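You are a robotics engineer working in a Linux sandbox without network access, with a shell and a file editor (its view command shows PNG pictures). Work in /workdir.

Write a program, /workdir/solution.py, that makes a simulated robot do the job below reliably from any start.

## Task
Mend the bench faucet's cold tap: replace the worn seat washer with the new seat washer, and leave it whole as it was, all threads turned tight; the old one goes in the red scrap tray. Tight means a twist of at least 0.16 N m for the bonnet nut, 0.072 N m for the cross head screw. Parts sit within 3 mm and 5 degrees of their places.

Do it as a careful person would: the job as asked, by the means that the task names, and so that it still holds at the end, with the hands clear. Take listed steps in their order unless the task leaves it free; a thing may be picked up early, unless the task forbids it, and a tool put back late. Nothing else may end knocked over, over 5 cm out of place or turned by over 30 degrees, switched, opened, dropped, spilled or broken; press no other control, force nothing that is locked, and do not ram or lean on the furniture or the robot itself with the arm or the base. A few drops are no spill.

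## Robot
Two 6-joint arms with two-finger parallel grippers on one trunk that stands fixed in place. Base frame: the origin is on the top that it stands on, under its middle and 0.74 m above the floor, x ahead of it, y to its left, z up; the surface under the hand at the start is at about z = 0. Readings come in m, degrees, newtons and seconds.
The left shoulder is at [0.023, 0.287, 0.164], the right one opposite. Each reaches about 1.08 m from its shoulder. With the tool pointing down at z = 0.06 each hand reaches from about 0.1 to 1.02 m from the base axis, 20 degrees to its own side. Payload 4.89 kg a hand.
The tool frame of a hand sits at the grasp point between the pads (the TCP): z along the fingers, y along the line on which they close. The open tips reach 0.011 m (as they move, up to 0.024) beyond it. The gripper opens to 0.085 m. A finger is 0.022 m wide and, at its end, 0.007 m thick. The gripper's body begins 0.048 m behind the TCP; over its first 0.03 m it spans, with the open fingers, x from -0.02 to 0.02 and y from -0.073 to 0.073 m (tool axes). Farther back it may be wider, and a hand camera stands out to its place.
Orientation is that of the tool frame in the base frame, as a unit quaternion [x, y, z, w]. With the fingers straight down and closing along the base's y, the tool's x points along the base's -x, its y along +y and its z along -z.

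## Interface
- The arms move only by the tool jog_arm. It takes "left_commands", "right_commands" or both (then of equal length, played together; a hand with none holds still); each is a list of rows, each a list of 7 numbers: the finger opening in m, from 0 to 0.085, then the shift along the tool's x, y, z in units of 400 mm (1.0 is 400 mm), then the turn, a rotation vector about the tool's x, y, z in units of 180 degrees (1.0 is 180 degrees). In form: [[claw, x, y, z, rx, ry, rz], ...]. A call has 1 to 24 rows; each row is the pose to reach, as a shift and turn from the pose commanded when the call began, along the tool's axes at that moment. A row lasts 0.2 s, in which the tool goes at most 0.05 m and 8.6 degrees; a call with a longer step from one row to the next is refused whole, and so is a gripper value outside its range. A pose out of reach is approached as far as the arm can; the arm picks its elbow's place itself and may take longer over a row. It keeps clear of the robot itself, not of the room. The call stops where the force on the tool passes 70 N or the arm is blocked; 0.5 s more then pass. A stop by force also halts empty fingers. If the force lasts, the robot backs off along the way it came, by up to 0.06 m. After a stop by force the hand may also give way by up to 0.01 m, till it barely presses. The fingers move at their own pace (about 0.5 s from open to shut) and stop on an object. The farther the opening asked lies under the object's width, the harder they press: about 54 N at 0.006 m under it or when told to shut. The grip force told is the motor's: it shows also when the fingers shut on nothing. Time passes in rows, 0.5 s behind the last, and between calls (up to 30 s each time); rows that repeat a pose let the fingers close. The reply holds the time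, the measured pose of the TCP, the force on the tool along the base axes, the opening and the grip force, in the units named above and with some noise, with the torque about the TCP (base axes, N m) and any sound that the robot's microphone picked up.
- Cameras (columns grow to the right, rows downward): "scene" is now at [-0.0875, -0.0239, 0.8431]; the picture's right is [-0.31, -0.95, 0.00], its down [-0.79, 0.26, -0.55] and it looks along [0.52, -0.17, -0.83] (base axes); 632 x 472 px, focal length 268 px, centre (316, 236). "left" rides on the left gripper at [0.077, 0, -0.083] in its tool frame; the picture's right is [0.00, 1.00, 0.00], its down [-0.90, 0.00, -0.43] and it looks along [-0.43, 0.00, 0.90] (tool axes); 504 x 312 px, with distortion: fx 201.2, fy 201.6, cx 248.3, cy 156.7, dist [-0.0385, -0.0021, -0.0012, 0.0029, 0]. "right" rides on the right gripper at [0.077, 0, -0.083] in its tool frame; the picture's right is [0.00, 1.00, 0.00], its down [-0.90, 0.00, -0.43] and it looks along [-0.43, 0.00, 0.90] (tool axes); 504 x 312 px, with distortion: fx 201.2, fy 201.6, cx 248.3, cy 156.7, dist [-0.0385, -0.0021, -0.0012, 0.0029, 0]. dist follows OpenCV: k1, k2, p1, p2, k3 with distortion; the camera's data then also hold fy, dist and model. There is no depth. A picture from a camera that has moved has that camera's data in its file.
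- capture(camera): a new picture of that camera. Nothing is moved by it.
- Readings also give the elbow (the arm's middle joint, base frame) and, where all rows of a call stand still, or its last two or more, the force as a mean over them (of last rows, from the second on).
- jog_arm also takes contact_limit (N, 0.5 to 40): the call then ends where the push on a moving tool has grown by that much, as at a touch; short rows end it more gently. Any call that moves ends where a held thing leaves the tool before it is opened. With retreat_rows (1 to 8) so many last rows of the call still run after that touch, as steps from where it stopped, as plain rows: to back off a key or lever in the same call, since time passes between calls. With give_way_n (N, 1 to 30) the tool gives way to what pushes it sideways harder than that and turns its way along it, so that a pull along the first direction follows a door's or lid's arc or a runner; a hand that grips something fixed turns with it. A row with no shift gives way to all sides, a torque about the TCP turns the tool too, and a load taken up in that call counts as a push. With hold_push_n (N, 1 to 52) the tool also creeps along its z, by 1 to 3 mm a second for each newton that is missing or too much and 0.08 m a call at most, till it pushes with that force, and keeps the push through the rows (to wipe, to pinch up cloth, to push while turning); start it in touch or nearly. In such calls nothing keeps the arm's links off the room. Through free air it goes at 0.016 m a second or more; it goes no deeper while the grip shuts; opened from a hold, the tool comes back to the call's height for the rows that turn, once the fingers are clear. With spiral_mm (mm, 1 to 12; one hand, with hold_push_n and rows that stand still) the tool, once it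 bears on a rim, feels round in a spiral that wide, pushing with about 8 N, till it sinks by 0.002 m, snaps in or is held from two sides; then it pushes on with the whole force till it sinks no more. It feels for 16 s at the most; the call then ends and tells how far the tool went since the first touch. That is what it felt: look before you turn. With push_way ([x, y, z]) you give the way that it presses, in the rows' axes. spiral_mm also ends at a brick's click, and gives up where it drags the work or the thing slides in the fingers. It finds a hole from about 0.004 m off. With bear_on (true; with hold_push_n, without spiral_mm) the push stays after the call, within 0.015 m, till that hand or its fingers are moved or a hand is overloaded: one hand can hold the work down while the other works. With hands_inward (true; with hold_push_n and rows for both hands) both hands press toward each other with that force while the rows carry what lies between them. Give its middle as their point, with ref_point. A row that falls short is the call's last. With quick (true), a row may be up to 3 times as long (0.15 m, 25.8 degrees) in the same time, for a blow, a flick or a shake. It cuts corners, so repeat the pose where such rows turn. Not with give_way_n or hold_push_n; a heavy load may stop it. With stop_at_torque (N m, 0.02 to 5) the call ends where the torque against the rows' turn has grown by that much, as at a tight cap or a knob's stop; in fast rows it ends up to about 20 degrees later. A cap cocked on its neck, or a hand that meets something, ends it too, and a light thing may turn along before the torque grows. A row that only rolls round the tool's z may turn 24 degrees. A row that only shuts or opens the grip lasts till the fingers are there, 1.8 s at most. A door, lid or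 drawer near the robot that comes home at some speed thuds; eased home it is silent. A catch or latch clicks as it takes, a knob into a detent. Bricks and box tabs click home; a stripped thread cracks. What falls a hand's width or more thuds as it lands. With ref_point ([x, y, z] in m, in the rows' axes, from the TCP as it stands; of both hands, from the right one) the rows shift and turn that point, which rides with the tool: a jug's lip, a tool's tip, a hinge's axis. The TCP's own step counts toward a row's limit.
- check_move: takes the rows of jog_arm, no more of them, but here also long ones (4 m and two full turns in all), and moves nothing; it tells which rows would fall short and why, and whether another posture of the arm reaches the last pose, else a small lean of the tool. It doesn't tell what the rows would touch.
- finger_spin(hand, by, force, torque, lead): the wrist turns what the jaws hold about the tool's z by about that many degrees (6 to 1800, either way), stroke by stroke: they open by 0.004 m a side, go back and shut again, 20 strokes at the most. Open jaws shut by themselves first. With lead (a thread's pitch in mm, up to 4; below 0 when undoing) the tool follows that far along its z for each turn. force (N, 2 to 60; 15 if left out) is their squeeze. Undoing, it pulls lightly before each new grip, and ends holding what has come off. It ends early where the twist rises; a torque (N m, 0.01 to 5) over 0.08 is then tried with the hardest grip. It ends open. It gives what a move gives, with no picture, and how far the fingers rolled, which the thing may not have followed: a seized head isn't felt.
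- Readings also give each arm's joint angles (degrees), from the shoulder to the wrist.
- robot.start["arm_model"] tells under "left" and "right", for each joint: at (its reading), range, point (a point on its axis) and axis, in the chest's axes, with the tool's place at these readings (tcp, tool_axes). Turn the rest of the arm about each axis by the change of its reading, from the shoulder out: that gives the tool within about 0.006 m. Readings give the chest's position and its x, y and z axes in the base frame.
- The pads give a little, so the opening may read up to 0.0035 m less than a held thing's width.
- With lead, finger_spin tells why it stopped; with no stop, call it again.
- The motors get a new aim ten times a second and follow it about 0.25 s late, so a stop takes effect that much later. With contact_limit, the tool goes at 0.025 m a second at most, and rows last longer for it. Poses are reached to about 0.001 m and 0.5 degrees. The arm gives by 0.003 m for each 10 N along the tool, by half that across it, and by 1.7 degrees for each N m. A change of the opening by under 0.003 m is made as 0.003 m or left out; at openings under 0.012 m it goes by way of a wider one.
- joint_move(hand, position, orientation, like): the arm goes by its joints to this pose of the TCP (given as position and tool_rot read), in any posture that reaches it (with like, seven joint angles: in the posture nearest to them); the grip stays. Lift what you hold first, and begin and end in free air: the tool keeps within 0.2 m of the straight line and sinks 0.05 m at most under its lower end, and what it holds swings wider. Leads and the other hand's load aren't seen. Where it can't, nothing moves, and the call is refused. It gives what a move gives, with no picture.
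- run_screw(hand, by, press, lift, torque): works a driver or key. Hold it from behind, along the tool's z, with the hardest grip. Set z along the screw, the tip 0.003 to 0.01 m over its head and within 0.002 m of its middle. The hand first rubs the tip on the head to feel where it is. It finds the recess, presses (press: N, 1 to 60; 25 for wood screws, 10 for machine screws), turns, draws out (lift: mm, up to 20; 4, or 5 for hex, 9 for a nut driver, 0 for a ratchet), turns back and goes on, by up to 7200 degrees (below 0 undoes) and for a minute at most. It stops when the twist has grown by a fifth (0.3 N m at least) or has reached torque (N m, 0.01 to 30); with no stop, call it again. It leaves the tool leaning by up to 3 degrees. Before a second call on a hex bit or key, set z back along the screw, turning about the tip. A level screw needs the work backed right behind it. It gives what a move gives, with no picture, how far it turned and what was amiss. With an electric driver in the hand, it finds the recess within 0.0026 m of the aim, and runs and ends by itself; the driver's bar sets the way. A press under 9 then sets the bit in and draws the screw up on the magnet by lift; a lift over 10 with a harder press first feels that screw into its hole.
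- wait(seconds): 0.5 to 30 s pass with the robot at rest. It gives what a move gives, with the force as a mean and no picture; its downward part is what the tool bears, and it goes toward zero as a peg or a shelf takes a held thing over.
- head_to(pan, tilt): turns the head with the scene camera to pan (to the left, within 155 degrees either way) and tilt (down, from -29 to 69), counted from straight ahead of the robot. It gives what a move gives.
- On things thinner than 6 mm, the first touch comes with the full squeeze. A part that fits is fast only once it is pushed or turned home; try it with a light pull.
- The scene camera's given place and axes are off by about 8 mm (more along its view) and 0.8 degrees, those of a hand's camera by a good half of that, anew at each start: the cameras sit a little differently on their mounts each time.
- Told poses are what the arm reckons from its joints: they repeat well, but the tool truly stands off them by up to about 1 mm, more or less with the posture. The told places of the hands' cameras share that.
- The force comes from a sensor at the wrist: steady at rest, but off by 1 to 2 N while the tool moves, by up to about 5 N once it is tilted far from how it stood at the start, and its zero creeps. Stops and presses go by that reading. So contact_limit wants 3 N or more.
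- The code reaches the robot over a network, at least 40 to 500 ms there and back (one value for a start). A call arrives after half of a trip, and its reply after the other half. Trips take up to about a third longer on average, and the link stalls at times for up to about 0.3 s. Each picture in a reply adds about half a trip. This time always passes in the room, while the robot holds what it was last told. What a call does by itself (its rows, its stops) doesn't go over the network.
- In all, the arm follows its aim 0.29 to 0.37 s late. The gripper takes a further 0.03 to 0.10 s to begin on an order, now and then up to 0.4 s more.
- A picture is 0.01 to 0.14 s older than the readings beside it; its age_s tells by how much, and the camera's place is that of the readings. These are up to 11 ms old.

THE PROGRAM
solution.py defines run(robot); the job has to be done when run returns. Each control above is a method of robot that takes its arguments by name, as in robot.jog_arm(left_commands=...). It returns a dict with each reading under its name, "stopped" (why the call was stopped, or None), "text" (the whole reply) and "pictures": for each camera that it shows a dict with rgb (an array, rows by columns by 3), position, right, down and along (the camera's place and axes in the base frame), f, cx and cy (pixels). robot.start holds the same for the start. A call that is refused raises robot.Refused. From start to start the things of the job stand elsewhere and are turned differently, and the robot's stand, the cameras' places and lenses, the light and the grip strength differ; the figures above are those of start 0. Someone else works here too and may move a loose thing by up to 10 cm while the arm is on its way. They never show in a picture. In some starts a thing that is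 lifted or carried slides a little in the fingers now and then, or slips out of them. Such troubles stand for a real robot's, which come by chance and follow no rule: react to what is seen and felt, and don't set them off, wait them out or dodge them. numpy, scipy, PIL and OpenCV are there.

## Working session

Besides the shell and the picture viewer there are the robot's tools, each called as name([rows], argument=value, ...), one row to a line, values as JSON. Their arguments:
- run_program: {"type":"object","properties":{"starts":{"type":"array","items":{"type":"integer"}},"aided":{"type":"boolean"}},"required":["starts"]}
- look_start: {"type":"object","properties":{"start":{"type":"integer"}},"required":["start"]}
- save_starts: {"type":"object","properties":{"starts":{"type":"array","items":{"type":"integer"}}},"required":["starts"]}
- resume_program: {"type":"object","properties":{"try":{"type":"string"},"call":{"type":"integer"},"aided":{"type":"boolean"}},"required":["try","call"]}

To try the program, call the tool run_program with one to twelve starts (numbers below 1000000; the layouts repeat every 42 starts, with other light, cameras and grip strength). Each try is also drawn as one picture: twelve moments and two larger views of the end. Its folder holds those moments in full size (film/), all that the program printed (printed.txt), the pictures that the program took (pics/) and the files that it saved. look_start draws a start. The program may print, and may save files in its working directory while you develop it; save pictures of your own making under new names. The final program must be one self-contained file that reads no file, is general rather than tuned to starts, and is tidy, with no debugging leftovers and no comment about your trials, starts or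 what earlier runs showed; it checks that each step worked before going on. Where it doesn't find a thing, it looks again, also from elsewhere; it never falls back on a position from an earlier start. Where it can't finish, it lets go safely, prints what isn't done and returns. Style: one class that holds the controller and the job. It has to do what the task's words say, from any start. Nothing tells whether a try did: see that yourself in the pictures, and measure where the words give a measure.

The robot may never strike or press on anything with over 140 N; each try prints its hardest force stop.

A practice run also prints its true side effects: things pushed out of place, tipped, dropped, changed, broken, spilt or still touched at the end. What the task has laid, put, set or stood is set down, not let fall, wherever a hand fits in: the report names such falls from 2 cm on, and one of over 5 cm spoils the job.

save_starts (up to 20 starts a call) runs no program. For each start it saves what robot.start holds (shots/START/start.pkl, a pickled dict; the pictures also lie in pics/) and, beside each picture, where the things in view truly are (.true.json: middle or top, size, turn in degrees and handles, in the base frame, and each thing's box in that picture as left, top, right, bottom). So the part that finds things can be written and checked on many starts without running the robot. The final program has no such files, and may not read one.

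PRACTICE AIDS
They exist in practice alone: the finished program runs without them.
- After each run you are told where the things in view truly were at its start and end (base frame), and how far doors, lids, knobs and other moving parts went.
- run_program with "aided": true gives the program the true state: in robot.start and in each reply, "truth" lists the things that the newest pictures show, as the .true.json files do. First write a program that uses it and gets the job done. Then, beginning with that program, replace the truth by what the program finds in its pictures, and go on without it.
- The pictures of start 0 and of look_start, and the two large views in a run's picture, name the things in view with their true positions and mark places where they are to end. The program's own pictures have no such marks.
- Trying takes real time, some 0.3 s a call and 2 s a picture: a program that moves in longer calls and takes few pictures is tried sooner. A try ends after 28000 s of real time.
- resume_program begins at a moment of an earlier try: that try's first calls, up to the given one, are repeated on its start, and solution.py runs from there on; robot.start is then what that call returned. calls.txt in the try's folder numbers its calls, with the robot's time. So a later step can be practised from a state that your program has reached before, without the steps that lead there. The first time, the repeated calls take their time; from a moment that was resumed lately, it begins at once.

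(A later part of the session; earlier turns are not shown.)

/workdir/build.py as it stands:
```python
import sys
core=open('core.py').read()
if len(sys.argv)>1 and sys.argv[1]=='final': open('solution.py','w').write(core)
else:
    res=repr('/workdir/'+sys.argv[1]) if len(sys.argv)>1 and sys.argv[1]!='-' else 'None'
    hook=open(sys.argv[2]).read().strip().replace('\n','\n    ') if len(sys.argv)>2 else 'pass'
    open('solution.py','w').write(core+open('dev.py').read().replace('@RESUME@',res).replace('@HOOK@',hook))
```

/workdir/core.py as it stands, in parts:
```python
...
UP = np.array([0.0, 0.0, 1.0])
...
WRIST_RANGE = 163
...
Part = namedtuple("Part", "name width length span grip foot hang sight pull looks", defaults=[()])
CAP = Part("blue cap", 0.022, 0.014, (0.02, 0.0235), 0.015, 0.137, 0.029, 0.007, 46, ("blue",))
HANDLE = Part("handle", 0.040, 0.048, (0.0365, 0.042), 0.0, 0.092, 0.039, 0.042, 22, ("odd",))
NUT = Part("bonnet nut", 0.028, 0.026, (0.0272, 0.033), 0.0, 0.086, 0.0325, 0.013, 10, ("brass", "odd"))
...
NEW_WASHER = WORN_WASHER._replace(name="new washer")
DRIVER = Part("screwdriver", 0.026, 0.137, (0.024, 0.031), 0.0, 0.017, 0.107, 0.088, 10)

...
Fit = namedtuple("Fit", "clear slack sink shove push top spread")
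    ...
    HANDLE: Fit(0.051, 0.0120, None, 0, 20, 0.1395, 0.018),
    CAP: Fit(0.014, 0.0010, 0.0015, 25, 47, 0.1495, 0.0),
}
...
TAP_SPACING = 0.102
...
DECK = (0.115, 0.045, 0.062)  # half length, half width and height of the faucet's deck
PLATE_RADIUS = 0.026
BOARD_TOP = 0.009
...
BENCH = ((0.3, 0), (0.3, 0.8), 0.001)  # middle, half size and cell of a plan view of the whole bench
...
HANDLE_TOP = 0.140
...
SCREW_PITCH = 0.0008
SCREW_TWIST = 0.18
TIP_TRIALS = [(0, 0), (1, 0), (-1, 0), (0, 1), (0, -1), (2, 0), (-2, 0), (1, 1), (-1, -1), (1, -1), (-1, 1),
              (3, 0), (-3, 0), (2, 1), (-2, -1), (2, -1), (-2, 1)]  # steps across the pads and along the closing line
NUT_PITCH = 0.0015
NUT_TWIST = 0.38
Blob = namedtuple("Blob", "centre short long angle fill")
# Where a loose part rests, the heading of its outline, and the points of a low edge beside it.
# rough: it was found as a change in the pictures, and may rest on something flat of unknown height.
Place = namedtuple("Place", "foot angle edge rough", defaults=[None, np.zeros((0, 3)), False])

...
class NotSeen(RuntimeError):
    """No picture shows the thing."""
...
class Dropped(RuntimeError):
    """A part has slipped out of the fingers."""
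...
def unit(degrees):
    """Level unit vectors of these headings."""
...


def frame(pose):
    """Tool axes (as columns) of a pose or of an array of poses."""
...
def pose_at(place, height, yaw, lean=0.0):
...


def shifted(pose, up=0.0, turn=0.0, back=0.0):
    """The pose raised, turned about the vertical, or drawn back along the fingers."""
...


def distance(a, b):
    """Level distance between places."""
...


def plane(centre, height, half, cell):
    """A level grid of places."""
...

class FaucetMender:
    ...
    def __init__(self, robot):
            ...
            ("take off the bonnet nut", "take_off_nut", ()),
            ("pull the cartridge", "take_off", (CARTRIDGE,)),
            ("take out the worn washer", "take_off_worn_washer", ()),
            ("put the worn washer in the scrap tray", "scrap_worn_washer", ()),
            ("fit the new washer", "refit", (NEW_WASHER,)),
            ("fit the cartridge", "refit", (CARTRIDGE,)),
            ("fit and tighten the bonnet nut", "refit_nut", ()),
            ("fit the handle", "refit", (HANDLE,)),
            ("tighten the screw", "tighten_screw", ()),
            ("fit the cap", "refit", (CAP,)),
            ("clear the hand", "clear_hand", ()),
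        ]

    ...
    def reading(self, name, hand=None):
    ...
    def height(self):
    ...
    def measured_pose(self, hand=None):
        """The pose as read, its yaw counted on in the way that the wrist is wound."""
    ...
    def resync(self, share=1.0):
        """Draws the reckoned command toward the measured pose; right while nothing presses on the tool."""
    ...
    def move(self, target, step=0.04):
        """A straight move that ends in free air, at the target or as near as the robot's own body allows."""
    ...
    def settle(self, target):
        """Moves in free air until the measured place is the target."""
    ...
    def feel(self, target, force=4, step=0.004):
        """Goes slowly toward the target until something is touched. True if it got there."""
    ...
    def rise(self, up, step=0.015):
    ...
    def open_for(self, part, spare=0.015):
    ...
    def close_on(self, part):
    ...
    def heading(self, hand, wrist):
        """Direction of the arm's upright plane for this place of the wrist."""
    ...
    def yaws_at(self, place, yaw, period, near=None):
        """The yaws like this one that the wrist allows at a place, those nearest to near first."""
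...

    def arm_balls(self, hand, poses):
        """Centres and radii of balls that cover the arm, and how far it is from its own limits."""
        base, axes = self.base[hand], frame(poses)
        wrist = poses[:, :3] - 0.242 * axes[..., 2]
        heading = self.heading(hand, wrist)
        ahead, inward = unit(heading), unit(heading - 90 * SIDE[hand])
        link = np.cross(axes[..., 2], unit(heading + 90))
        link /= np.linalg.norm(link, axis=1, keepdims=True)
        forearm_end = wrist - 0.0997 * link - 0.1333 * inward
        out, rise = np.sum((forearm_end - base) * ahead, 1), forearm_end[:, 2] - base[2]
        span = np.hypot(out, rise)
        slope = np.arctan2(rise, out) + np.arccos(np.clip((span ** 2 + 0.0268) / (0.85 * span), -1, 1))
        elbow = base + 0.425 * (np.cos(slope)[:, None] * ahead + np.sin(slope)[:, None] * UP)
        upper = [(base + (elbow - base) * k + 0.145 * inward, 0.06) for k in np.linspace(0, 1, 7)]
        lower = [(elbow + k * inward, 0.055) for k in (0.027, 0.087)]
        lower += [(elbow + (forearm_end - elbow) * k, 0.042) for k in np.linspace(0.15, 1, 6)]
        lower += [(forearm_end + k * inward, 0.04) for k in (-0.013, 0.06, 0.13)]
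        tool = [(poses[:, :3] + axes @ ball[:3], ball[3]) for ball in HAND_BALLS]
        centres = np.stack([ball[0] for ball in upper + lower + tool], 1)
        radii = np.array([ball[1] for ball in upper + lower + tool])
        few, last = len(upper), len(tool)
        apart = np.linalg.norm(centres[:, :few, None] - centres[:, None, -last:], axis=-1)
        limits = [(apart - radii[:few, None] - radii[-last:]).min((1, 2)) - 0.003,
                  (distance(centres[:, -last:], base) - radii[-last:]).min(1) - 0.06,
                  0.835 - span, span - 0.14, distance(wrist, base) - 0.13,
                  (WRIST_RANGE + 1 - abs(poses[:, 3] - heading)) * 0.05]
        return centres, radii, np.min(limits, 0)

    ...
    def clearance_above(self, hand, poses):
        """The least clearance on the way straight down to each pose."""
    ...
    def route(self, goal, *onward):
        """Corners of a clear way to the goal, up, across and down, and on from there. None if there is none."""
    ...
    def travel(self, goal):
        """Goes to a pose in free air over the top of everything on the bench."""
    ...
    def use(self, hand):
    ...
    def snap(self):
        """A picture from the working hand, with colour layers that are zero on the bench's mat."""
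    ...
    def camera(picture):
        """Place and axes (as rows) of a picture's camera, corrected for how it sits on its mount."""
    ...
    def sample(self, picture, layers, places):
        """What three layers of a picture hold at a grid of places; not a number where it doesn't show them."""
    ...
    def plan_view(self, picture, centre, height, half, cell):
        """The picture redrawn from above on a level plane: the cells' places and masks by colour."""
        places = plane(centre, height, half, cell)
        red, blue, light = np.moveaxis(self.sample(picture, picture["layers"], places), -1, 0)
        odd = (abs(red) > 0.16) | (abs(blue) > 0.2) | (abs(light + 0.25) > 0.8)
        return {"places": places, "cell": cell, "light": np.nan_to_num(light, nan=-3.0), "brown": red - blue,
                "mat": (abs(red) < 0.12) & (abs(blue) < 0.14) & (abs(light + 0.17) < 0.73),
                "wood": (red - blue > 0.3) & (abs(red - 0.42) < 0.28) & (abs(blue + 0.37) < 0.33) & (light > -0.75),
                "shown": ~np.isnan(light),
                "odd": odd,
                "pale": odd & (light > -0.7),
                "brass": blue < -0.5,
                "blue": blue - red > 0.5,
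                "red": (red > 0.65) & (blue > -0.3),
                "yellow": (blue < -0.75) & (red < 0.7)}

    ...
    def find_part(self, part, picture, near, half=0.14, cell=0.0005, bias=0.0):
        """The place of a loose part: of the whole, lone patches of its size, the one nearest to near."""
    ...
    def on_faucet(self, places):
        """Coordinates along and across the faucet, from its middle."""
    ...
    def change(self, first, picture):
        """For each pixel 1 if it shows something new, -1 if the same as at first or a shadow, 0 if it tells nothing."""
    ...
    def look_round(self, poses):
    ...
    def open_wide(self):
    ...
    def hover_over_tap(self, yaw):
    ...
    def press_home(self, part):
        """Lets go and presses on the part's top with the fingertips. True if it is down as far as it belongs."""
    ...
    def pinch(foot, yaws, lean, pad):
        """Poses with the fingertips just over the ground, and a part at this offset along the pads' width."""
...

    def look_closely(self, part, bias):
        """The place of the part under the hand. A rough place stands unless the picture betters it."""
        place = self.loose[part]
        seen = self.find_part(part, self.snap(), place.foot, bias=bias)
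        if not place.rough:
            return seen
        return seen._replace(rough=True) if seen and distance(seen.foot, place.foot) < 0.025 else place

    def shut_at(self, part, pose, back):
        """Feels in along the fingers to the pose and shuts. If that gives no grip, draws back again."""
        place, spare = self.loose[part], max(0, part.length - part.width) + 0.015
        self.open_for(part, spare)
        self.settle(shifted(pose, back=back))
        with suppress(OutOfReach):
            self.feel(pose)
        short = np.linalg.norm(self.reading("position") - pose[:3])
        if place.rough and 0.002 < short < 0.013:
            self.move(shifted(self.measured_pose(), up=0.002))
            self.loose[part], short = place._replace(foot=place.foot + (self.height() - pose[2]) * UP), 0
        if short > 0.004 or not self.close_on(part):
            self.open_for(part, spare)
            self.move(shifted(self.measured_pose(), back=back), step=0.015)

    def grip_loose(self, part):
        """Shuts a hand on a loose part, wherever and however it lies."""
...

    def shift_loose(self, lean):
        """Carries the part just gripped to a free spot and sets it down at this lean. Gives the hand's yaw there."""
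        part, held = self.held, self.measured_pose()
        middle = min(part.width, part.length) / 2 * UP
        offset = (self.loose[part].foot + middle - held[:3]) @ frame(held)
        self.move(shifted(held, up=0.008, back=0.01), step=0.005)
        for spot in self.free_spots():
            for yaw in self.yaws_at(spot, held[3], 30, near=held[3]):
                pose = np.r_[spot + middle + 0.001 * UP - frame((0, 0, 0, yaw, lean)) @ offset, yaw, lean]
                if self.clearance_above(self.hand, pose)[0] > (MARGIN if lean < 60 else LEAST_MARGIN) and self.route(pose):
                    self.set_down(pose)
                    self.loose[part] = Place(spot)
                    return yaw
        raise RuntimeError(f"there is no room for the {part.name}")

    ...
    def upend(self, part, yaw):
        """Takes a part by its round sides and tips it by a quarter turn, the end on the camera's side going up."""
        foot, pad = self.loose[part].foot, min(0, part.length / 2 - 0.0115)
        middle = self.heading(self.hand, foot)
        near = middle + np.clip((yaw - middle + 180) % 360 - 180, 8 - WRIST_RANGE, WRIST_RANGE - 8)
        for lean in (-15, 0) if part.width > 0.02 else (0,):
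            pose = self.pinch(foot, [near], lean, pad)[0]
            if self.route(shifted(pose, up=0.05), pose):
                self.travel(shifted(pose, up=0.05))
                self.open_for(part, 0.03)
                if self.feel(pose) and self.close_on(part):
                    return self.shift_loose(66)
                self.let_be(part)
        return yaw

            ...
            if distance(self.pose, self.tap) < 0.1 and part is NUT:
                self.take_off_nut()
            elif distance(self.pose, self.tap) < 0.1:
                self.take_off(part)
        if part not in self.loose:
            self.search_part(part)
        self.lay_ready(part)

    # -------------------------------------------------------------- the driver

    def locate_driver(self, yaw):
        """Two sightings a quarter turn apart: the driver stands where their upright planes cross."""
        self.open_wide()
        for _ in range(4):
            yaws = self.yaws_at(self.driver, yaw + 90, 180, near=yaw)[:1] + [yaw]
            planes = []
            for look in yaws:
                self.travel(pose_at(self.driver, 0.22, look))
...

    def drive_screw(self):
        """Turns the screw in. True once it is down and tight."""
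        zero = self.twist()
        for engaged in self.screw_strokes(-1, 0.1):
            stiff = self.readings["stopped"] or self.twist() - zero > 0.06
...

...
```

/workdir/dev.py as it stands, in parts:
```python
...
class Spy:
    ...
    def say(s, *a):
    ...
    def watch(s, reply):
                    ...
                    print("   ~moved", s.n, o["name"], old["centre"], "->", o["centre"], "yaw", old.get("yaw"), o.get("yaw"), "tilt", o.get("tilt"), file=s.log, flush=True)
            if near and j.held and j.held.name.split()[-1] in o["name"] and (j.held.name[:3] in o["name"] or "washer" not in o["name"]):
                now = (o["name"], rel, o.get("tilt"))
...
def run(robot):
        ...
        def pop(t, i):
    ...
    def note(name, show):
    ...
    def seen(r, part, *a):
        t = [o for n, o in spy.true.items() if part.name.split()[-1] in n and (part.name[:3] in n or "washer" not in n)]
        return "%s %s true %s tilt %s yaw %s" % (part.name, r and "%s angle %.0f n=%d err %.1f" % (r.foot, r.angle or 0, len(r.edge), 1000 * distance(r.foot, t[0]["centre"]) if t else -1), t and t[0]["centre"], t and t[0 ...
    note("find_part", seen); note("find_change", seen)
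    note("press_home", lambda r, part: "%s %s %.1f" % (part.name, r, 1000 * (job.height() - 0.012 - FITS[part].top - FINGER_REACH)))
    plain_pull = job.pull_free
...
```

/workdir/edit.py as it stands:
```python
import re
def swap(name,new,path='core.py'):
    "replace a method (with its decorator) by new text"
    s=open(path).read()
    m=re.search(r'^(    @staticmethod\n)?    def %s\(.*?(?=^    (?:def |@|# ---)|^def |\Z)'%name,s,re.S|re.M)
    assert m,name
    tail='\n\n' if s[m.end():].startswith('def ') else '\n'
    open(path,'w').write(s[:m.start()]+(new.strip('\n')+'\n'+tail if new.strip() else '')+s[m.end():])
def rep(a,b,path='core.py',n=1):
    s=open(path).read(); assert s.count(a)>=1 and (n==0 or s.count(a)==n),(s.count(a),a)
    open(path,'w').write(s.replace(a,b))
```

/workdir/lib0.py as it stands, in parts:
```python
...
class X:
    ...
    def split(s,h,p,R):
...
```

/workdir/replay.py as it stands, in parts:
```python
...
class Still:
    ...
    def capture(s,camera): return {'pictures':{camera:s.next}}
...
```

View /workdir/v/scr.png

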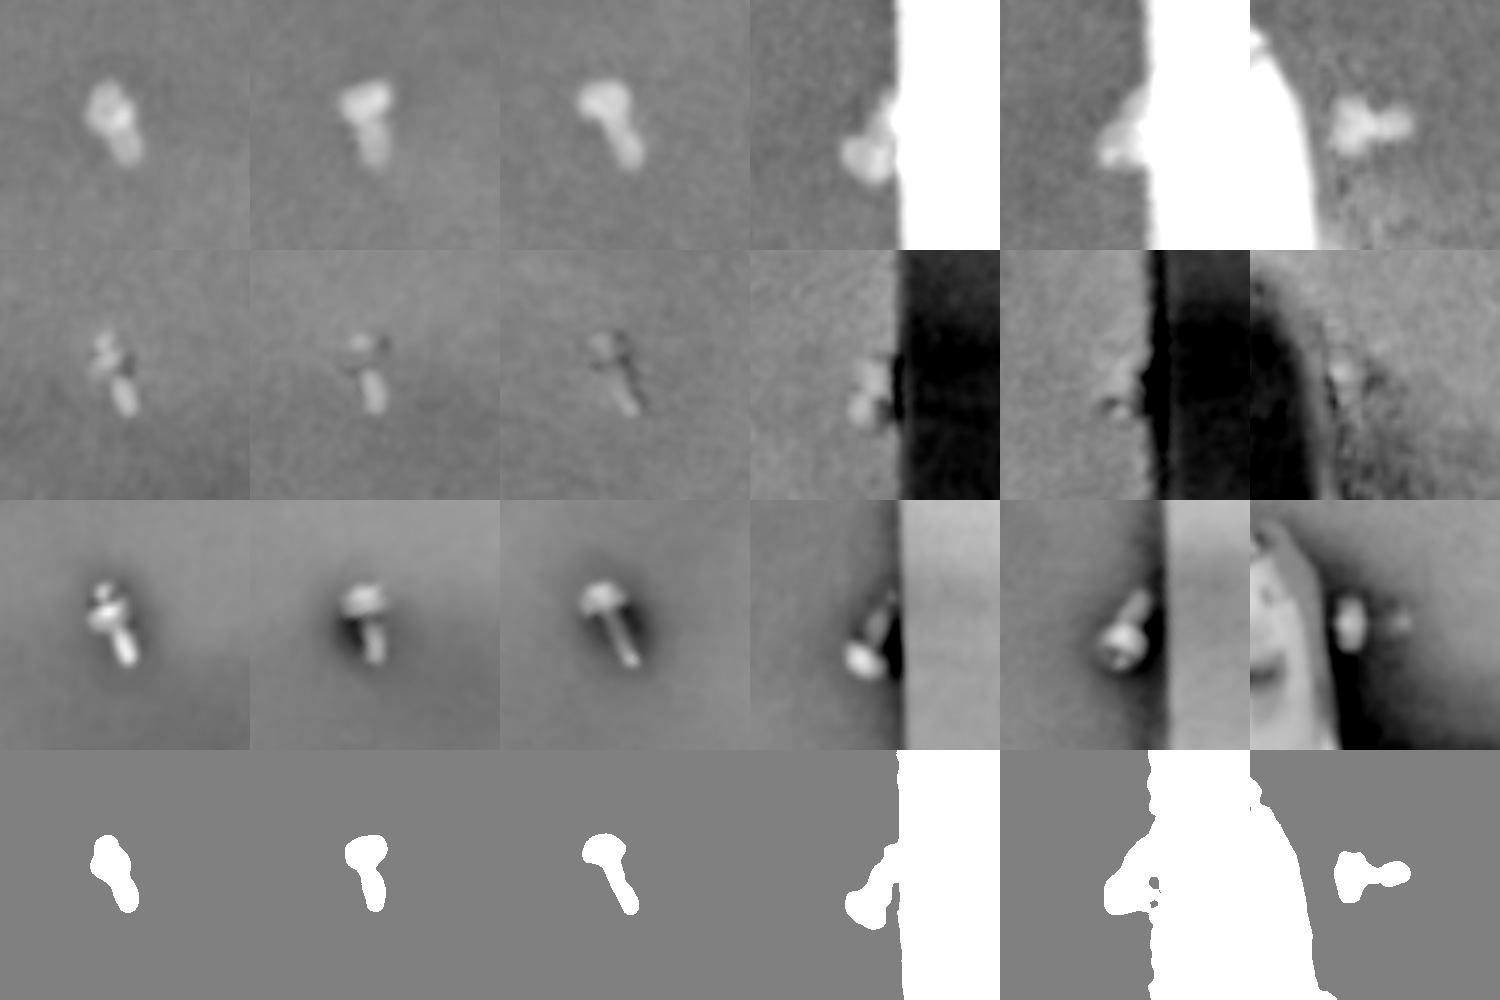

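```bash
cd /workdir && cat > v/e2.py <<'EOF'
import sys; sys.path.insert(0,'.')
from edit import *
rep('''# Where a loose part rests, the heading of its outline, and the points of a low edge beside it.
# rough: it was found as a change in the pictures, and may rest on something flat of unknown height.
''','''# Where a loose part rests, the heading of its outline, the points of a low edge beside it,
# and whether it is known only as a change in the pictures.
''')
rep('''DRIVER = Part(''','''SCREW = Part("screw", 0.009, 0.015, (0.006, 0.0095), 0.0, 0.130, 0.0275, 0.004, 10, ("odd",))
DRIVER = Part(''')
rep('''    CAP: Fit(''','''    SCREW: Fit(0.014, 0.0025, None, 0, 0, 0.1452, 0.0),
    CAP: Fit(''')
rep('''SCREW_TWIST = 0.18
''','''SCREW_TWIST = 0.18
SCREW_LEAN = 77  # angle of the lying screw from the vertical
SCREW_HEAD = (-0.007, 0, 0.0215)  # where the fingers hold its head, in tool axes
''')
rep('''"brown": red - blue,
''','''"brown": red - blue,
                "warm": np.nan_to_num(red),
''')
swap('find_change','''
    def ground(self):
        """The bench as a grid of places at the height of the mat, the board, the faucet's deck or the taps' plates."""
        middle, half, cell = BENCH
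        views = (self.plan_view(first, middle, BOARD_TOP, half, cell) for first in self.first_pictures[self.hand])
        board = ndimage.binary_fill_holes(sum(1 * view["wood"] - view["mat"] for view in views) > 0)
        places = plane(middle, BOARD_TOP * board, half, cell)
        along, across = self.on_faucet(places)
        places[(abs(along) < DECK[0] + 0.004) & (abs(across) < DECK[1] + 0.004), 2] = DECK[2]
        places[np.hypot(np.maximum(0, abs(along) - TAP_SPACING / 2), across) < PLATE_RADIUS, 2] = NUT.foot
        return places

    def find_change(self, part):
        """The rough place of a part: what is new on the bench or on the faucet's deck since the first pictures."""
        self.use(next(iter(self.first_pictures), self.hand))
        firsts, places = self.first_pictures[self.hand], self.ground()
        levels, middles = places[..., 2], places + min(part.width, part.length) / 2 * UP
        votes = np.nan_to_num([self.sample(picture, self.change(first, picture), middles)
                               for first, picture in zip(firsts, self.look_round([first["pose"] for first in firsts]))])
        lead = np.maximum(votes, votes / 2).sum(0).clip(0) * (levels <= DECK[2])
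        smooth = ndimage.gaussian_filter(lead, 0.3 * np.sqrt(part.width * part.length) / BENCH[2])
        peak = np.unravel_index(np.argmax(smooth), smooth.shape)
        if smooth[peak] < 0.7:
            raise NotSeen(part.name)
        away = distance(places, places[peak])
        near = (away < 0.75 * max(part.width, part.length)) & (abs(levels - levels[peak]) < 0.02)
        foot = np.r_[np.average(places[near, :2], 0, lead[near] + 1e-9), levels[peak]]
        return Place(foot, None, places[(levels > foot[2]) & (away < 0.06)][::3], True)

    def find_screw(self, near):
        """The head of the screw as it lies on the open mat, and the heading from there to its tip."""
        view = self.plan_view(self.snap(), near, SCREW.sight, 0.025, 0.0002)
        steel = view["warm"] > np.median(view["warm"]) + 0.12
        head = view["places"].reshape(-1, 3)[ndimage.distance_transform_edt(steel).argmax()]
        shank = view["places"][steel & (abs(distance(view["places"], head) - 0.01) < 0.0035)] - head
        if len(shank) > 100:
            return Place(head * [1, 1, 0], np.degrees(np.arctan2(*shank.mean(0)[1::-1])))
        return None
''')
swap('look_closely','''
    def look_closely(self, part, bias):
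        """The place of the part under the hand. A rough place stands unless the picture betters it."""
        place = self.loose[part]
        seen = self.find_part(part, self.snap(), place.foot, bias=bias)
        if not place.rough:
            return seen
        agrees = seen and seen.foot[2] == place.foot[2] and distance(seen.foot, place.foot) < 0.025
        return place._replace(foot=seen.foot, angle=seen.angle) if agrees else place
''')
swap('shut_at','''
    def shut_at(self, part, pose, back):
        """Feels in along the fingers to the pose and shuts. If that gives no grip, draws back again."""
        spare = max(0, part.length - part.width) + 0.015
        self.open_for(part, spare)
        self.settle(shifted(pose, back=back))
        with suppress(OutOfReach):
            self.feel(pose)
        if np.linalg.norm(self.reading("position") - pose[:3]) > 0.004 or not self.close_on(part):
            self.open_for(part, spare)
            self.move(shifted(self.measured_pose(), back=back), step=0.015)
''')
rep('''    # -------------------------------------------------------------- the driver
''','''    def take_screw(self):
        """Moves the lying screw onto the open mat and takes it by its head, its tip away from the camera."""
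        for _ in range(6):
            self.grip_loose(SCREW)
            yaw = self.shift_loose(self.pose[4], turn=60)
            self.use(self.worker)
            self.open_wide()
            seen = self.loose[SCREW]._replace(angle=yaw)
            for _ in range(3):
                yaw = self.yaws_at(seen.foot, seen.angle, 1, near=self.wound(seen.foot, seen.angle))[0]
                self.travel(pose_at(seen.foot + 0.02 * unit(yaw), 0.06, yaw))
                seen = self.find_screw(seen.foot) or seen
            if abs((seen.angle - yaw + 180) % 360 - 180) < 6:
                self.shut_at(SCREW, self.pinch(seen.foot, [yaw], 0, SCREW_HEAD[0])[0], 0.03)
                if self.held:
                    del self.loose[SCREW]
                    return self.rise(0.03)
        raise RuntimeError("the screw can't be taken by its head")

    def stand_screw(self):
        """Tips the held screw upright and lets it into the handle."""
        yaws = np.array(self.yaws_at(self.tap, 0, 10))
        poses = np.array([(0, 0, 0, yaw, SCREW_LEAN) for yaw in yaws])
        poses[:, :3] = self.tap + (HANDLE_TOP + 0.0045) * UP - frame(poses) @ SCREW_HEAD
        clearance = self.clearance_above(self.hand, poses)
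        pose = next(pose for pose in poses[np.argsort(-clearance)] if self.route(pose))
        self.travel(shifted(pose, up=0.03))
        self.screw_pose = pose

    # -------------------------------------------------------------- the driver
''')
rep('''    def arm_balls(self''','''    def nearest_yaw(self, place, yaw):
        """This yaw as the wrist has it at a place, or the nearest to it that the wrist allows."""
        middle = self.heading(self.hand, place)
        return middle + np.clip((yaw - middle + 180) % 360 - 180, 8 - WRIST_RANGE, WRIST_RANGE - 8)

    def arm_balls(self''')
rep('''                yaw = self.yaws_at(seen.foot, seen.angle, 1, near=self.wound(seen.foot, seen.angle))[0]
''','''                yaw = self.nearest_yaw(seen.foot, seen.angle)
''')
rep('''        middle = self.heading(self.hand, foot)
        near = middle + np.clip((yaw - middle + 180) % 360 - 180, 8 - WRIST_RANGE, WRIST_RANGE - 8)
''','')
rep("self.pinch(foot, [near], lean, pad)[0]","self.pinch(foot, [self.nearest_yaw(foot, yaw)], lean, pad)[0]")
rep("def shift_loose(self, lean):","def shift_loose(self, lean, turn=0):")
rep("self.yaws_at(spot, held[3], 30, near=held[3])","self.yaws_at(spot, held[3], 30, near=held[3] + turn)")
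rep('''    def drive_screw(self):''','''    def replace_screw(self):
        """Feels whether the screw is still in the handle, and puts it back if it has fallen out."""
        for _ in range(5):
            self.hover_over_tap(self.yaws_at(self.tap, self.tap_yaw, 180)[0])
            if self.press_home(SCREW):
                return
            self.loose[SCREW] = self.find_change(SCREW)
            self.take_screw()
            self.stand_screw()
        raise RuntimeError("the screw is not in the handle")

    def drive_screw(self):''')
rep('''            ("tighten the screw", ''','''            ("see the screw into the handle", "replace_screw", ()),
            ("tighten the screw", ''')
rep('''    note("find_part", seen); note("find_change", seen)
''','''    note("find_part", seen); note("find_change", seen); note("find_screw", lambda r, near: seen(r, SCREW))
''','dev.py')
rep('''t = [o for n, o in spy.true.items() if part.name.split()[-1] in n and''','''t = [o for n, o in spy.true.items() if part.name.split()[-1] in n.split() and''','dev.py')
rep('''j.held.name.split()[-1] in o["name"] and''','''j.held.name.split()[-1] in o["name"].split() and''','dev.py')
EOF
python v/e2.py && python -c "import core" && cat > v/h.py <<'EOF'
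rng = np.random.default_rng(3 + int(1e4 * abs(robot.start["left_position"][0] + robot.start["right_position"][1])))
targets = {HANDLE}
plain_jog = job.jog
def slip_jog(rows, **o):
    rows = np.array(rows, float); part = job.held
    if part in targets and np.abs(rows[-1, 1:3]).max() * 0.4 > 0.05:
        targets.remove(part)
        k = int(rng.integers(len(rows) // 3, len(rows) - 1)); rows = rows[:k + 2]; rows[k:, 0] = job.reading("finger_gap") + 0.005
        job.readings = spy.jog_arm(**{job.hand + "_commands": rows.tolist()}, **o); job.resync()
        job.held = None; job.gap[job.hand] = rows[-1, 0]
        spy.say("   practice drop", spy.n, part.name, job.pose[:3].round(3), "from tap %.3f" % distance(job.pose, job.tap))
        raise Dropped(part)
    return plain_jog(rows, **o)
job.jog = slip_jog
plain_stand = job.stand_screw
def stand():
    plain_stand(); job.snap(); spy.robot.capture(camera="scene"); spy.n += 1
    job.todo.insert(0, ("x", "x", ())); job.todo.pop(0); raise RuntimeError("practice ends")
job.stand_screw = stand
job.let_go_safely = lambda: None
EOF
python build.py - v/h.py
```

```text
(no output)
```

run_program(starts=[0,1,2,3,4,5], aided=true)

```text
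start 0: the program ran to its end; ended at 1189 s after 732 calls; force stops 0; side effects: bf screw on the floor; picture: runs/052_start0/film.png
truly, at the start (base frame, m): bench faucet middle [0.255, 0.044, 0.077], turned -82.0 degrees; fluted cold handle middle [0.291, -0.002, 0.116], turned -82.0 degrees; blue button cap middle [0.291, -0.002, 0.144], turned -82.0 degrees; scrap top [0.316, -0.243, 0.004], turned -65.0 degrees; faucet leaflet middle [0.616, -0.011, 0.133], turned -86.0 degrees; short cross screwdriver middle [0.389, 0.34, 0.086], turned -87.0 degrees; red scrap tray middle [0.316, -0.243, 0.011], turned -65.0 degrees; faucet parts board middle [0.327, 0.357, 0.03], turned -87.0 degrees
truly, at the end (base frame, m): bench faucet middle [0.255, 0.044, 0.077], turned -82.0 degrees; fluted cold handle middle [0.291, -0.002, 0.116], turned -3.0 degrees; blue button cap middle [0.431, -0.031, 0.007], turned -81.0 degrees; worn seat washer middle [0.317, -0.241, 0.01], turned -57.0 degrees; scrap top [0.316, -0.243, 0.004], turned -65.0 degrees; red scrap tray middle [0.316, -0.243, 0.011], turned -65.0 degrees; faucet leaflet middle [0.616, -0.011, 0.133], turned -86.0 degrees; short cross screwdriver middle [0.389, 0.341, 0.086], turned -87.0 degrees; faucet parts board middle [0.327, 0.356, 0.03], turned -87.0 degrees
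   practice drop 302 handle [ 0.16  -0.081  0.224] from tap 0.153
Stopped: the screw is not to be seen. Not done: see the screw into the handle; tighten the screw; fit the cap; clear the hand.

start 1: the program ran to its end; ended at 1284 s after 817 calls; force stops 0; side effects: none; picture: runs/052_start1/film.png
truly, at the start (base frame, m): bench faucet middle [0.37, -0.067, 0.077], turned -77.0 degrees; fluted cold handle middle [0.409, -0.11, 0.116], turned -77.0 degrees; blue button cap middle [0.409, -0.11, 0.144], turned -77.0 degrees; scrap top [0.302, -0.315, 0.004], turned -117.0 degrees; faucet leaflet middle [0.617, -0.075, 0.133], turned -90.0 degrees; short cross screwdriver middle [0.4, 0.221, 0.086], turned -86.0 degrees; red shop towel middle [0.323, -0.624, 0.018], its own corners [[0.279, -0.615, 0.001], [0.243, -0.682, 0.015], [0.362, -0.772, 0.003], [0.341, -0.497, 0.001]], 33% lying open
truly, at the end (base frame, m): bench faucet middle [0.369, -0.067, 0.077], turned -77.0 degrees; fluted cold handle middle [0.409, -0.11, 0.116], turned 178.0 degrees; blue button cap middle [0.431, -0.27, 0.007], turned -77.0 degrees; cross head screw middle [0.425, -0.162, 0.066], turned 31.0 degrees; worn seat washer middle [0.301, -0.315, 0.01], turned 173.0 degrees; scrap top [0.302, -0.315, 0.004], turned -117.0 degrees; faucet leaflet middle [0.617, -0.075, 0.133], turned -90.0 degrees; red scrap tray middle [0.302, -0.315, 0.011], turned -117.0 degrees; short cross screwdriver middle [0.399, 0.22, 0.085], turned -86.0 degrees; faucet parts board middle [0.336, 0.234, 0.03], turned -86.0 degrees
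   practice drop 236 handle [ 0.21  -0.111  0.224] from tap 0.199
Stopped: the screw is not to be seen. Not done: see the screw into the handle; tighten the screw; fit the cap; clear the hand.

start 2: the program ran to its end; ended at 1673 s after 1278 calls; force stops 0; side effects: bf scrap was pushed out of place; picture: runs/052_start2/film.png
truly, at the start (base frame, m): bench faucet middle [0.28, -0.101, 0.077], turned -89.0 degrees; fluted cold handle middle [0.31, -0.152, 0.116], turned -89.0 degrees; blue button cap middle [0.31, -0.152, 0.144], turned -89.0 degrees; scrap top [0.329, -0.403, 0.004], turned -112.0 degrees; faucet leaflet middle [0.621, -0.181, 0.133], turned -88.0 degrees; short cross screwdriver middle [0.352, 0.21, 0.086], turned -99.0 degrees; red shop towel middle [0.323, -0.674, 0.018], its own corners [[0.279, -0.665, 0.001], [0.243, -0.732, 0.015], [0.362, -0.822, 0.003], [0.341, -0.547, 0.001]], 33% lying open; red scrap tray middle [0.329, -0.403, 0.011], turned -112.0 degrees
truly, at the end (base frame, m): bench faucet middle [0.28, -0.102, 0.077], turned -89.0 degrees; new seat washer middle [0.31, -0.152, 0.096], turned 50.0 degrees; fluted cold handle middle [0.309, -0.152, 0.116], turned 136.0 degrees; blue button cap middle [0.441, -0.23, 0.007], turned -89.0 degrees; scrap top [0.197, -0.203, 0.011], turned -57.0 degrees; faucet leaflet middle [0.621, -0.181, 0.133], turned -88.0 degrees; red scrap tray middle [0.196, -0.203, 0.018], turned -57.0 degrees; red shop towel middle [0.323, -0.674, 0.018], its own corners [[0.279, -0.665, 0.001], [0.243, -0.732, 0.015], [0.362, -0.822, 0.003], [0.341, -0.547, 0.001]], 33% lying open
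   practice drop 241 handle [ 0.421 -0.31   0.225] from tap 0.194
Stopped: no hand can reach the screw. Not done: see the screw into the handle; tighten the screw; fit the cap; clear the hand.

start 3: the program ran to its end; ended at 1537 s after 921 calls; force stops 0; side effects: none; picture: runs/052_start3/film.png
truly, at the start (base frame, m): bench faucet middle [0.232, -0.174, 0.077], turned -128.0 degrees; fluted cold handle middle [0.224, -0.231, 0.116], turned -128.0 degrees; blue button cap middle [0.224, -0.231, 0.144], turned -128.0 degrees; faucet leaflet middle [0.525, -0.143, 0.133], turned -90.0 degrees; short cross screwdriver middle [0.32, 0.138, 0.086], turned -89.0 degrees
truly, at the end (base frame, m): bench faucet middle [0.232, -0.174, 0.077], turned -128.0 degrees; new seat washer middle [0.224, -0.231, 0.096], turned 72.0 degrees; fluted cold handle middle [0.224, -0.232, 0.116], turned -129.0 degrees; blue button cap middle [0.412, -0.332, 0.007], turned -109.0 degrees; cross head screw middle [0.501, -0.481, 0.004], turned -126.0 degrees; short cross screwdriver middle [0.321, 0.138, 0.086], turned -89.0 degrees; faucet parts board middle [0.26, 0.156, 0.03], turned -90.0 degrees; red shop towel middle [0.223, -0.724, 0.018], its own corners [[0.179, -0.715, 0.001], [0.144, -0.782, 0.015], [0.262, -0.872, 0.003], [0.241, -0.597, 0.001]], 33% lying open
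   practice drop 236 handle [ 0.295 -0.351  0.224] from tap 0.139
Stopped: the left arm has no clear way. Not done: see the screw into the handle; tighten the screw; fit the cap; clear the hand.

start 4: the program ran to its end; ended at 555 s after 376 calls; force stops 0; side effects: bf handle on the floor; picture: runs/052_start4/film.png
truly, at the start (base frame, m): bench faucet middle [0.301, 0.018, 0.077], turned -114.0 degrees; new seat washer middle [0.24, 0.387, 0.015], turned 81.0 degrees; fluted cold handle middle [0.308, -0.04, 0.116], turned -114.0 degrees; blue button cap middle [0.308, -0.04, 0.144], turned -114.0 degrees; scrap top [0.31, -0.283, 0.004], turned -103.0 degrees; faucet leaflet middle [0.616, 0.075, 0.133], turned -90.0 degrees; short cross screwdriver middle [0.376, 0.357, 0.086], turned -80.0 degrees; red scrap tray middle [0.31, -0.283, 0.011], turned -103.0 degrees
truly, at the end (base frame, m): bench faucet middle [0.301, 0.018, 0.077], turned -114.0 degrees; new seat washer middle [0.17, -0.008, 0.006], turned 80.0 degrees; blue button cap middle [0.43, -0.111, 0.007], turned -114.0 degrees; cold stem cartridge middle [0.308, -0.04, 0.114], turned -114.0 degrees; bonnet nut middle [0.308, -0.04, 0.099], turned -114.0 degrees; scrap top [0.31, -0.283, 0.004], turned -103.0 degrees; faucet leaflet middle [0.616, 0.075, 0.133], turned -90.0 degrees; red shop towel middle [0.323, -0.524, 0.018], its own corners [[0.279, -0.515, 0.001], [0.243, -0.582, 0.015], [0.361, -0.673, 0.003], [0.341, -0.397, 0.001]], 33% lying open
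   practice drop 243 handle [ 0.16  -0.101  0.223] from tap 0.161
Stopped: the handle is not to be seen. Not done: pick up the handle, which has slipped out; take off the bonnet nut; pull the cartridge; take out the worn washer; put the worn washer in the scrap tray; fit the new washer; fit the cartridge; fit and tighten the bonnet nut; fit the handle; see the screw into the handle; tighten the screw; fit the cap; clear the hand.

start 5: the program ran to its end; ended at 1024 s after 609 calls; force stops 0; side effects: none; picture: runs/052_start5/film.png
truly, at the start (base frame, m): bench faucet middle [0.306, 0.067, 0.077], turned -137.0 degrees; fluted cold handle middle [0.289, 0.011, 0.116], turned -137.0 degrees; blue button cap middle [0.289, 0.011, 0.144], turned -137.0 degrees; scrap top [0.34, -0.205, 0.004], turned -120.0 degrees; short cross screwdriver middle [0.445, 0.379, 0.086], turned -98.0 degrees; faucet leaflet middle [0.614, -0.009, 0.133], turned -92.0 degrees; faucet parts board middle [0.387, 0.407, 0.03], turned -98.0 degrees; red scrap tray middle [0.34, -0.205, 0.011], turned -120.0 degrees
truly, at the end (base frame, m): bench faucet middle [0.306, 0.067, 0.077], turned -137.0 degrees; fluted cold handle middle [0.288, 0.011, 0.116], turned -108.0 degrees; blue button cap middle [0.18, 0.109, 0.007], turned -137.0 degrees; worn seat washer middle [0.34, -0.204, 0.01], turned 126.0 degrees; scrap top [0.34, -0.205, 0.004], turned -120.0 degrees; red scrap tray middle [0.34, -0.205, 0.011], turned -120.0 degrees; faucet leaflet middle [0.614, -0.009, 0.133], turned -92.0 degrees; short cross screwdriver middle [0.445, 0.38, 0.086], turned -98.0 degrees; red shop towel middle [0.323, -0.524, 0.018], its own corners [[0.279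, -0.515, 0.001], [0.243, -0.582, 0.015], [0.361, -0.673, 0.003], [0.341, -0.397, 0.001]], 33% lying open
   practice drop 225 handle [ 0.222 -0.087  0.224] from tap 0.119
Stopped: the screw is not to be seen. Not done: see the screw into the handle; tighten the screw; fit the cap; clear the hand.
```

```bash
cd /workdir && for s in 1 2 3 5; do echo "=== $s"; grep -E "practice drop|~moved|~find_change|~find_screw|== call|~press_home|!!" runs/052_start$s/x_log.txt | cut -c1-190 | tail -32; done
```

```text
=== 1
== call 7 t 11 done: survey the bench worker right tap-true [-0.8  3. ]
== call 64 t 102 done: lay the new washer ready 
== call 83 t 138 done: find the cold tap's axis worker right tap-true [0.  0.3]
== call 101 t 167 done: take off the cap 
   ~moved 236 fluted cold handle [0.409, -0.11, 0.209] -> [0.324, -0.131, 0.025] yaw -75.0 -130.0 tilt 176
   practice drop 236 handle [ 0.21  -0.111  0.224] from tap 0.199
== call 236 t 423 done: undo the screw and take off the handle tip [  1.7   0.8 107.2]
   ~find_change handle [ 0.32   -0.1328  0.    ] angle 0 n=325 err 5.3 true [0.325, -0.131, 0.024] tilt 180 yaw -126.0
== call 292 t 503 done: pick up the handle, which has slipped out 
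== call 338 t 600 done: take off the bonnet nut worker right tap-true [-0.   0.3]
== call 361 t 640 done: pull the cartridge 
== call 375 t 667 done: take out the worn washer 
   ~moved 380 bonnet nut [0.409, -0.11, 0.099] -> [0.21, -0.189, 0.013] yaw -77.0 43.0 tilt 0
== call 384 t 682 done: put the worn washer in the scrap tray 
   ~press_home new washer True -2.8
== call 410 t 724 done: fit the new washer 
   ~press_home cartridge True -2.4
== call 446 t 778 done: fit the cartridge 
   ~press_home bonnet nut True -0.4
== call 509 t 886 done: fit and tighten the bonnet nut worker right tap-true [-0.   0.2]
   ~press_home handle True -0.6
== call 673 t 1131 done: fit the handle 
   ~press_home screw False -5.1
   ~find_change screw [0.2939 0.627  0.    ] angle 0 n=104 err 799.8 true [0.425, -0.162, 0.066] tilt 77 yaw 31.0
=== 2
== call 560 t 914 done: fit and tighten the bonnet nut worker right tap-true [-0.5 -0.1]
   ~press_home handle True -0.8
== call 584 t 950 done: fit the handle 
   ~press_home screw False -5.4
   ~find_change screw [ 0.3244 -0.3335  0.    ] angle 0 n=119 err 97.7 true [0.235, -0.294, 0.004] tilt 77 yaw -70.0
   ~find_change screw [ 0.326  -0.3347  0.    ] angle 0 n=123 err 99.7 true [0.235, -0.294, 0.004] tilt 77 yaw -70.0
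   ~find_change screw [ 0.3244 -0.3329  0.    ] angle 0 n=119 err 97.4 true [0.235, -0.294, 0.004] tilt 77 yaw -70.0
   ~moved 795 red scrap tray [0.328, -0.411, 0.011] -> [0.327, -0.406, 0.011] yaw -109.0 -110.0 tilt 0
   ~moved 796 worn seat washer [0.327, -0.404, 0.01] -> [0.326, -0.403, 0.028] yaw 172.0 172.0 tilt 0
   ~moved 796 red scrap tray [0.327, -0.406, 0.011] -> [0.327, -0.406, 0.029] yaw -110.0 -110.0 tilt 0
   ~moved 799 worn seat washer [0.326, -0.403, 0.028] -> [0.326, -0.403, 0.193] yaw 172.0 172.0 tilt 0
   ~moved 799 red scrap tray [0.327, -0.406, 0.029] -> [0.327, -0.406, 0.195] yaw -110.0 -110.0 tilt 0
   ~moved 800 worn seat washer [0.326, -0.403, 0.193] -> [0.222, -0.183, 0.193] yaw 172.0 -128.0 tilt 0
   ~moved 800 red scrap tray [0.327, -0.406, 0.195] -> [0.224, -0.185, 0.195] yaw -110.0 -50.0 tilt 0
   ~moved 801 worn seat washer [0.222, -0.183, 0.193] -> [0.22, -0.185, 0.056] yaw -128.0 -126.0 tilt 19
   ~moved 801 red scrap tray [0.224, -0.185, 0.195] -> [0.223, -0.186, 0.059] yaw -50.0 -52.0 tilt 19
   ~moved 802 worn seat washer [0.22, -0.185, 0.056] -> [0.211, -0.186, 0.044] yaw -126.0 -125.0 tilt 29
   ~moved 802 red scrap tray [0.223, -0.186, 0.059] -> [0.219, -0.187, 0.05] yaw -52.0 -55.0 tilt 29
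   ~moved 803 worn seat washer [0.211, -0.186, 0.044] -> [0.193, -0.188, 0.034] yaw -125.0 -127.0 tilt 29
   ~find_screw screw [ 0.1848 -0.164   0.    ] angle 167 n=0 err 139.4 true [0.235, -0.294, 0.004] tilt 77 yaw -70.0
   ~find_screw screw [ 0.1598 -0.1392  0.    ] angle -83 n=0 err 172.1 true [0.235, -0.294, 0.004] tilt 77 yaw -70.0
   ~find_screw screw [ 0.1846 -0.1642  0.    ] angle 135 n=0 err 139.2 true [0.235, -0.294, 0.004] tilt 77 yaw -70.0
   ~moved 841 worn seat washer [0.192, -0.188, 0.033] -> [0.161, -0.202, 0.013] yaw -126.0 -136.0 tilt 6
   ~moved 841 red scrap tray [0.217, -0.188, 0.049] -> [0.2, -0.202, 0.019] yaw -56.0 -59.0 tilt 6
   ~moved 843 red scrap tray [0.2, -0.202, 0.019] -> [0.196, -0.203, 0.019] yaw -59.0 -57.0 tilt 9
   ~find_screw screw [ 0.1466 -0.1452  0.    ] angle -89 n=0 err 22.7 true [0.153, -0.167, 0.011] tilt 76 yaw 154.0
   ~find_screw screw [ 0.1714 -0.1702  0.    ] angle 135 n=0 err 18.7 true [0.153, -0.167, 0.011] tilt 76 yaw 154.0
   ~find_screw screw [ 0.1464 -0.1454  0.    ] angle -34 n=0 err 22.6 true [0.153, -0.167, 0.011] tilt 76 yaw 154.0
   ~find_change screw [ 0.172 -0.24   0.   ] angle 0 n=0 err 75.4 true [0.153, -0.167, 0.011] tilt 76 yaw 154.0
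   ~find_change screw [ 0.172 -0.239  0.   ] angle 0 n=0 err 74.5 true [0.153, -0.167, 0.011] tilt 76 yaw 154.0
   ~find_change screw [ 0.172 -0.241  0.   ] angle 0 n=0 err 76.4 true [0.153, -0.167, 0.011] tilt 76 yaw 153.0
   ~find_change screw [ 0.173 -0.165  0.   ] angle 0 n=0 err 20.1 true [0.153, -0.167, 0.011] tilt 76 yaw 153.0
=== 3
   ~moved 236 blue button cap [0.33, -0.33, 0.007] -> [0.415, -0.36, 0.007] yaw -128.0 -129.0 tilt 0
   practice drop 236 handle [ 0.295 -0.351  0.224] from tap 0.139
== call 236 t 445 done: undo the screw and take off the handle tip [  4.3   0.7 107.2]
   ~moved 237 fluted cold handle [0.308, -0.351, 0.02] -> [0.3, -0.364, 0.02] yaw -121.0 59.0 tilt 90
   ~find_change handle [ 0.3006 -0.3641  0.    ] angle 0 n=78 err 0.7 true [0.3, -0.364, 0.02] tilt 90 yaw 59.0
   ~moved 303 fluted cold handle [0.331, -0.405, 0.02] -> [0.342, -0.415, 0.02] yaw 60.0 8.0 tilt 90
   ~moved 305 fluted cold handle [0.342, -0.415, 0.02] -> [0.428, -0.372, 0.02] yaw 8.0 68.0 tilt 90
   ~moved 305 blue button cap [0.415, -0.36, 0.007] -> [0.41, -0.334, 0.007] yaw -129.0 -109.0 tilt 0
   ~find_change handle [ 0.4274 -0.3674  0.    ] angle 0 n=0 err 4.7 true [0.428, -0.372, 0.02] tilt 90 yaw 68.0
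   ~find_change handle [ 0.4286 -0.3688  0.    ] angle 0 n=0 err 3.3 true [0.428, -0.372, 0.02] tilt 90 yaw 68.0
== call 469 t 788 done: pick up the handle, which has slipped out 
== call 512 t 882 done: take off the bonnet nut worker right tap-true [ 0.3 -0.3]
== call 535 t 925 done: pull the cartridge 
== call 549 t 953 done: take out the worn washer 
== call 565 t 975 done: put the worn washer in the scrap tray 
   ~press_home new washer True -2.8
== call 592 t 1019 done: fit the new washer 
   ~press_home cartridge True -1.9
== call 617 t 1061 done: fit the cartridge 
   ~press_home bonnet nut True 0.3
== call 682 t 1178 done: fit and tighten the bonnet nut worker right tap-true [ 0.1 -0.4]
   ~moved 692 new seat washer [0.12, -0.141, 0.006] -> [0.224, -0.231, 0.096] yaw 20.0 72.0 tilt 0
   ~moved 782 fluted cold handle [0.121, -0.136, 0.024] -> [0.118, -0.12, 0.02] yaw 168.0 173.0 tilt 90
   ~moved 793 fluted cold handle [0.122, -0.12, 0.02] -> [0.122, -0.12, 0.038] yaw 175.0 175.0 tilt 90
   ~moved 796 fluted cold handle [0.122, -0.12, 0.038] -> [0.122, -0.12, 0.218] yaw 175.0 175.0 tilt 90
   ~moved 797 fluted cold handle [0.122, -0.12, 0.218] -> [0.121, -0.132, 0.203] yaw 175.0 -168.0 tilt 24
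   ~moved 798 fluted cold handle [0.121, -0.132, 0.203] -> [0.121, -0.133, 0.03] yaw -168.0 -168.0 tilt 24
   ~moved 800 fluted cold handle [0.121, -0.133, 0.03] -> [0.117, -0.109, 0.024] yaw -168.0 -159.0 tilt 0
   ~press_home handle True -0.3
== call 865 t 1458 done: fit the handle 
   ~press_home screw False -4.4
   ~find_change screw [ 0.415 -0.331  0.   ] angle 0 n=0 err 172.9 true [0.501, -0.481, 0.004] tilt 77 yaw -126.0
=== 5
== call 7 t 10 done: survey the bench worker left tap-true [-8.4  9.2]
== call 66 t 100 done: lay the new washer ready 
== call 88 t 136 done: find the cold tap's axis worker left tap-true [-0.7  0.6]
== call 106 t 165 done: take off the cap 
   ~moved 225 fluted cold handle [0.289, 0.012, 0.21] -> [0.184, -0.223, 0.028] yaw -135.0 101.0 tilt 106
   practice drop 225 handle [ 0.222 -0.087  0.224] from tap 0.119
== call 225 t 396 done: undo the screw and take off the handle tip [  3.3   0.2 107.2]
   ~moved 226 fluted cold handle [0.184, -0.223, 0.028] -> [0.21, -0.24, 0.02] yaw 101.0 106.0 tilt 90
   ~find_change handle [ 0.2092 -0.2425  0.    ] angle 0 n=5 err 2.6 true [0.21, -0.24, 0.02] tilt 90 yaw 106.0
== call 361 t 599 done: pick up the handle, which has slipped out 
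== call 405 t 692 done: take off the bonnet nut worker left tap-true [-0.8  0.7]
== call 430 t 734 done: pull the cartridge 
== call 441 t 756 done: take out the worn washer 
   ~moved 446 cold stem cartridge [0.289, 0.011, 0.114] -> [0.131, -0.161, 0.021] yaw -137.0 -137.0 tilt 0
== call 450 t 772 done: put the worn washer in the scrap tray 
   ~moved 455 bonnet nut [0.289, 0.011, 0.099] -> [0.11, 0.139, 0.013] yaw -137.0 -17.0 tilt 0
   ~press_home new washer True -2.4
== call 476 t 814 done: fit the new washer 
   ~press_home cartridge True -2.1
== call 501 t 854 done: fit the cartridge 
   ~press_home bonnet nut True -0.3
== call 562 t 958 done: fit and tighten the bonnet nut worker left tap-true [-0.9  0.9]
   ~press_home handle True -0.4
== call 586 t 996 done: fit the handle 
   ~press_home screw False -5.0
```

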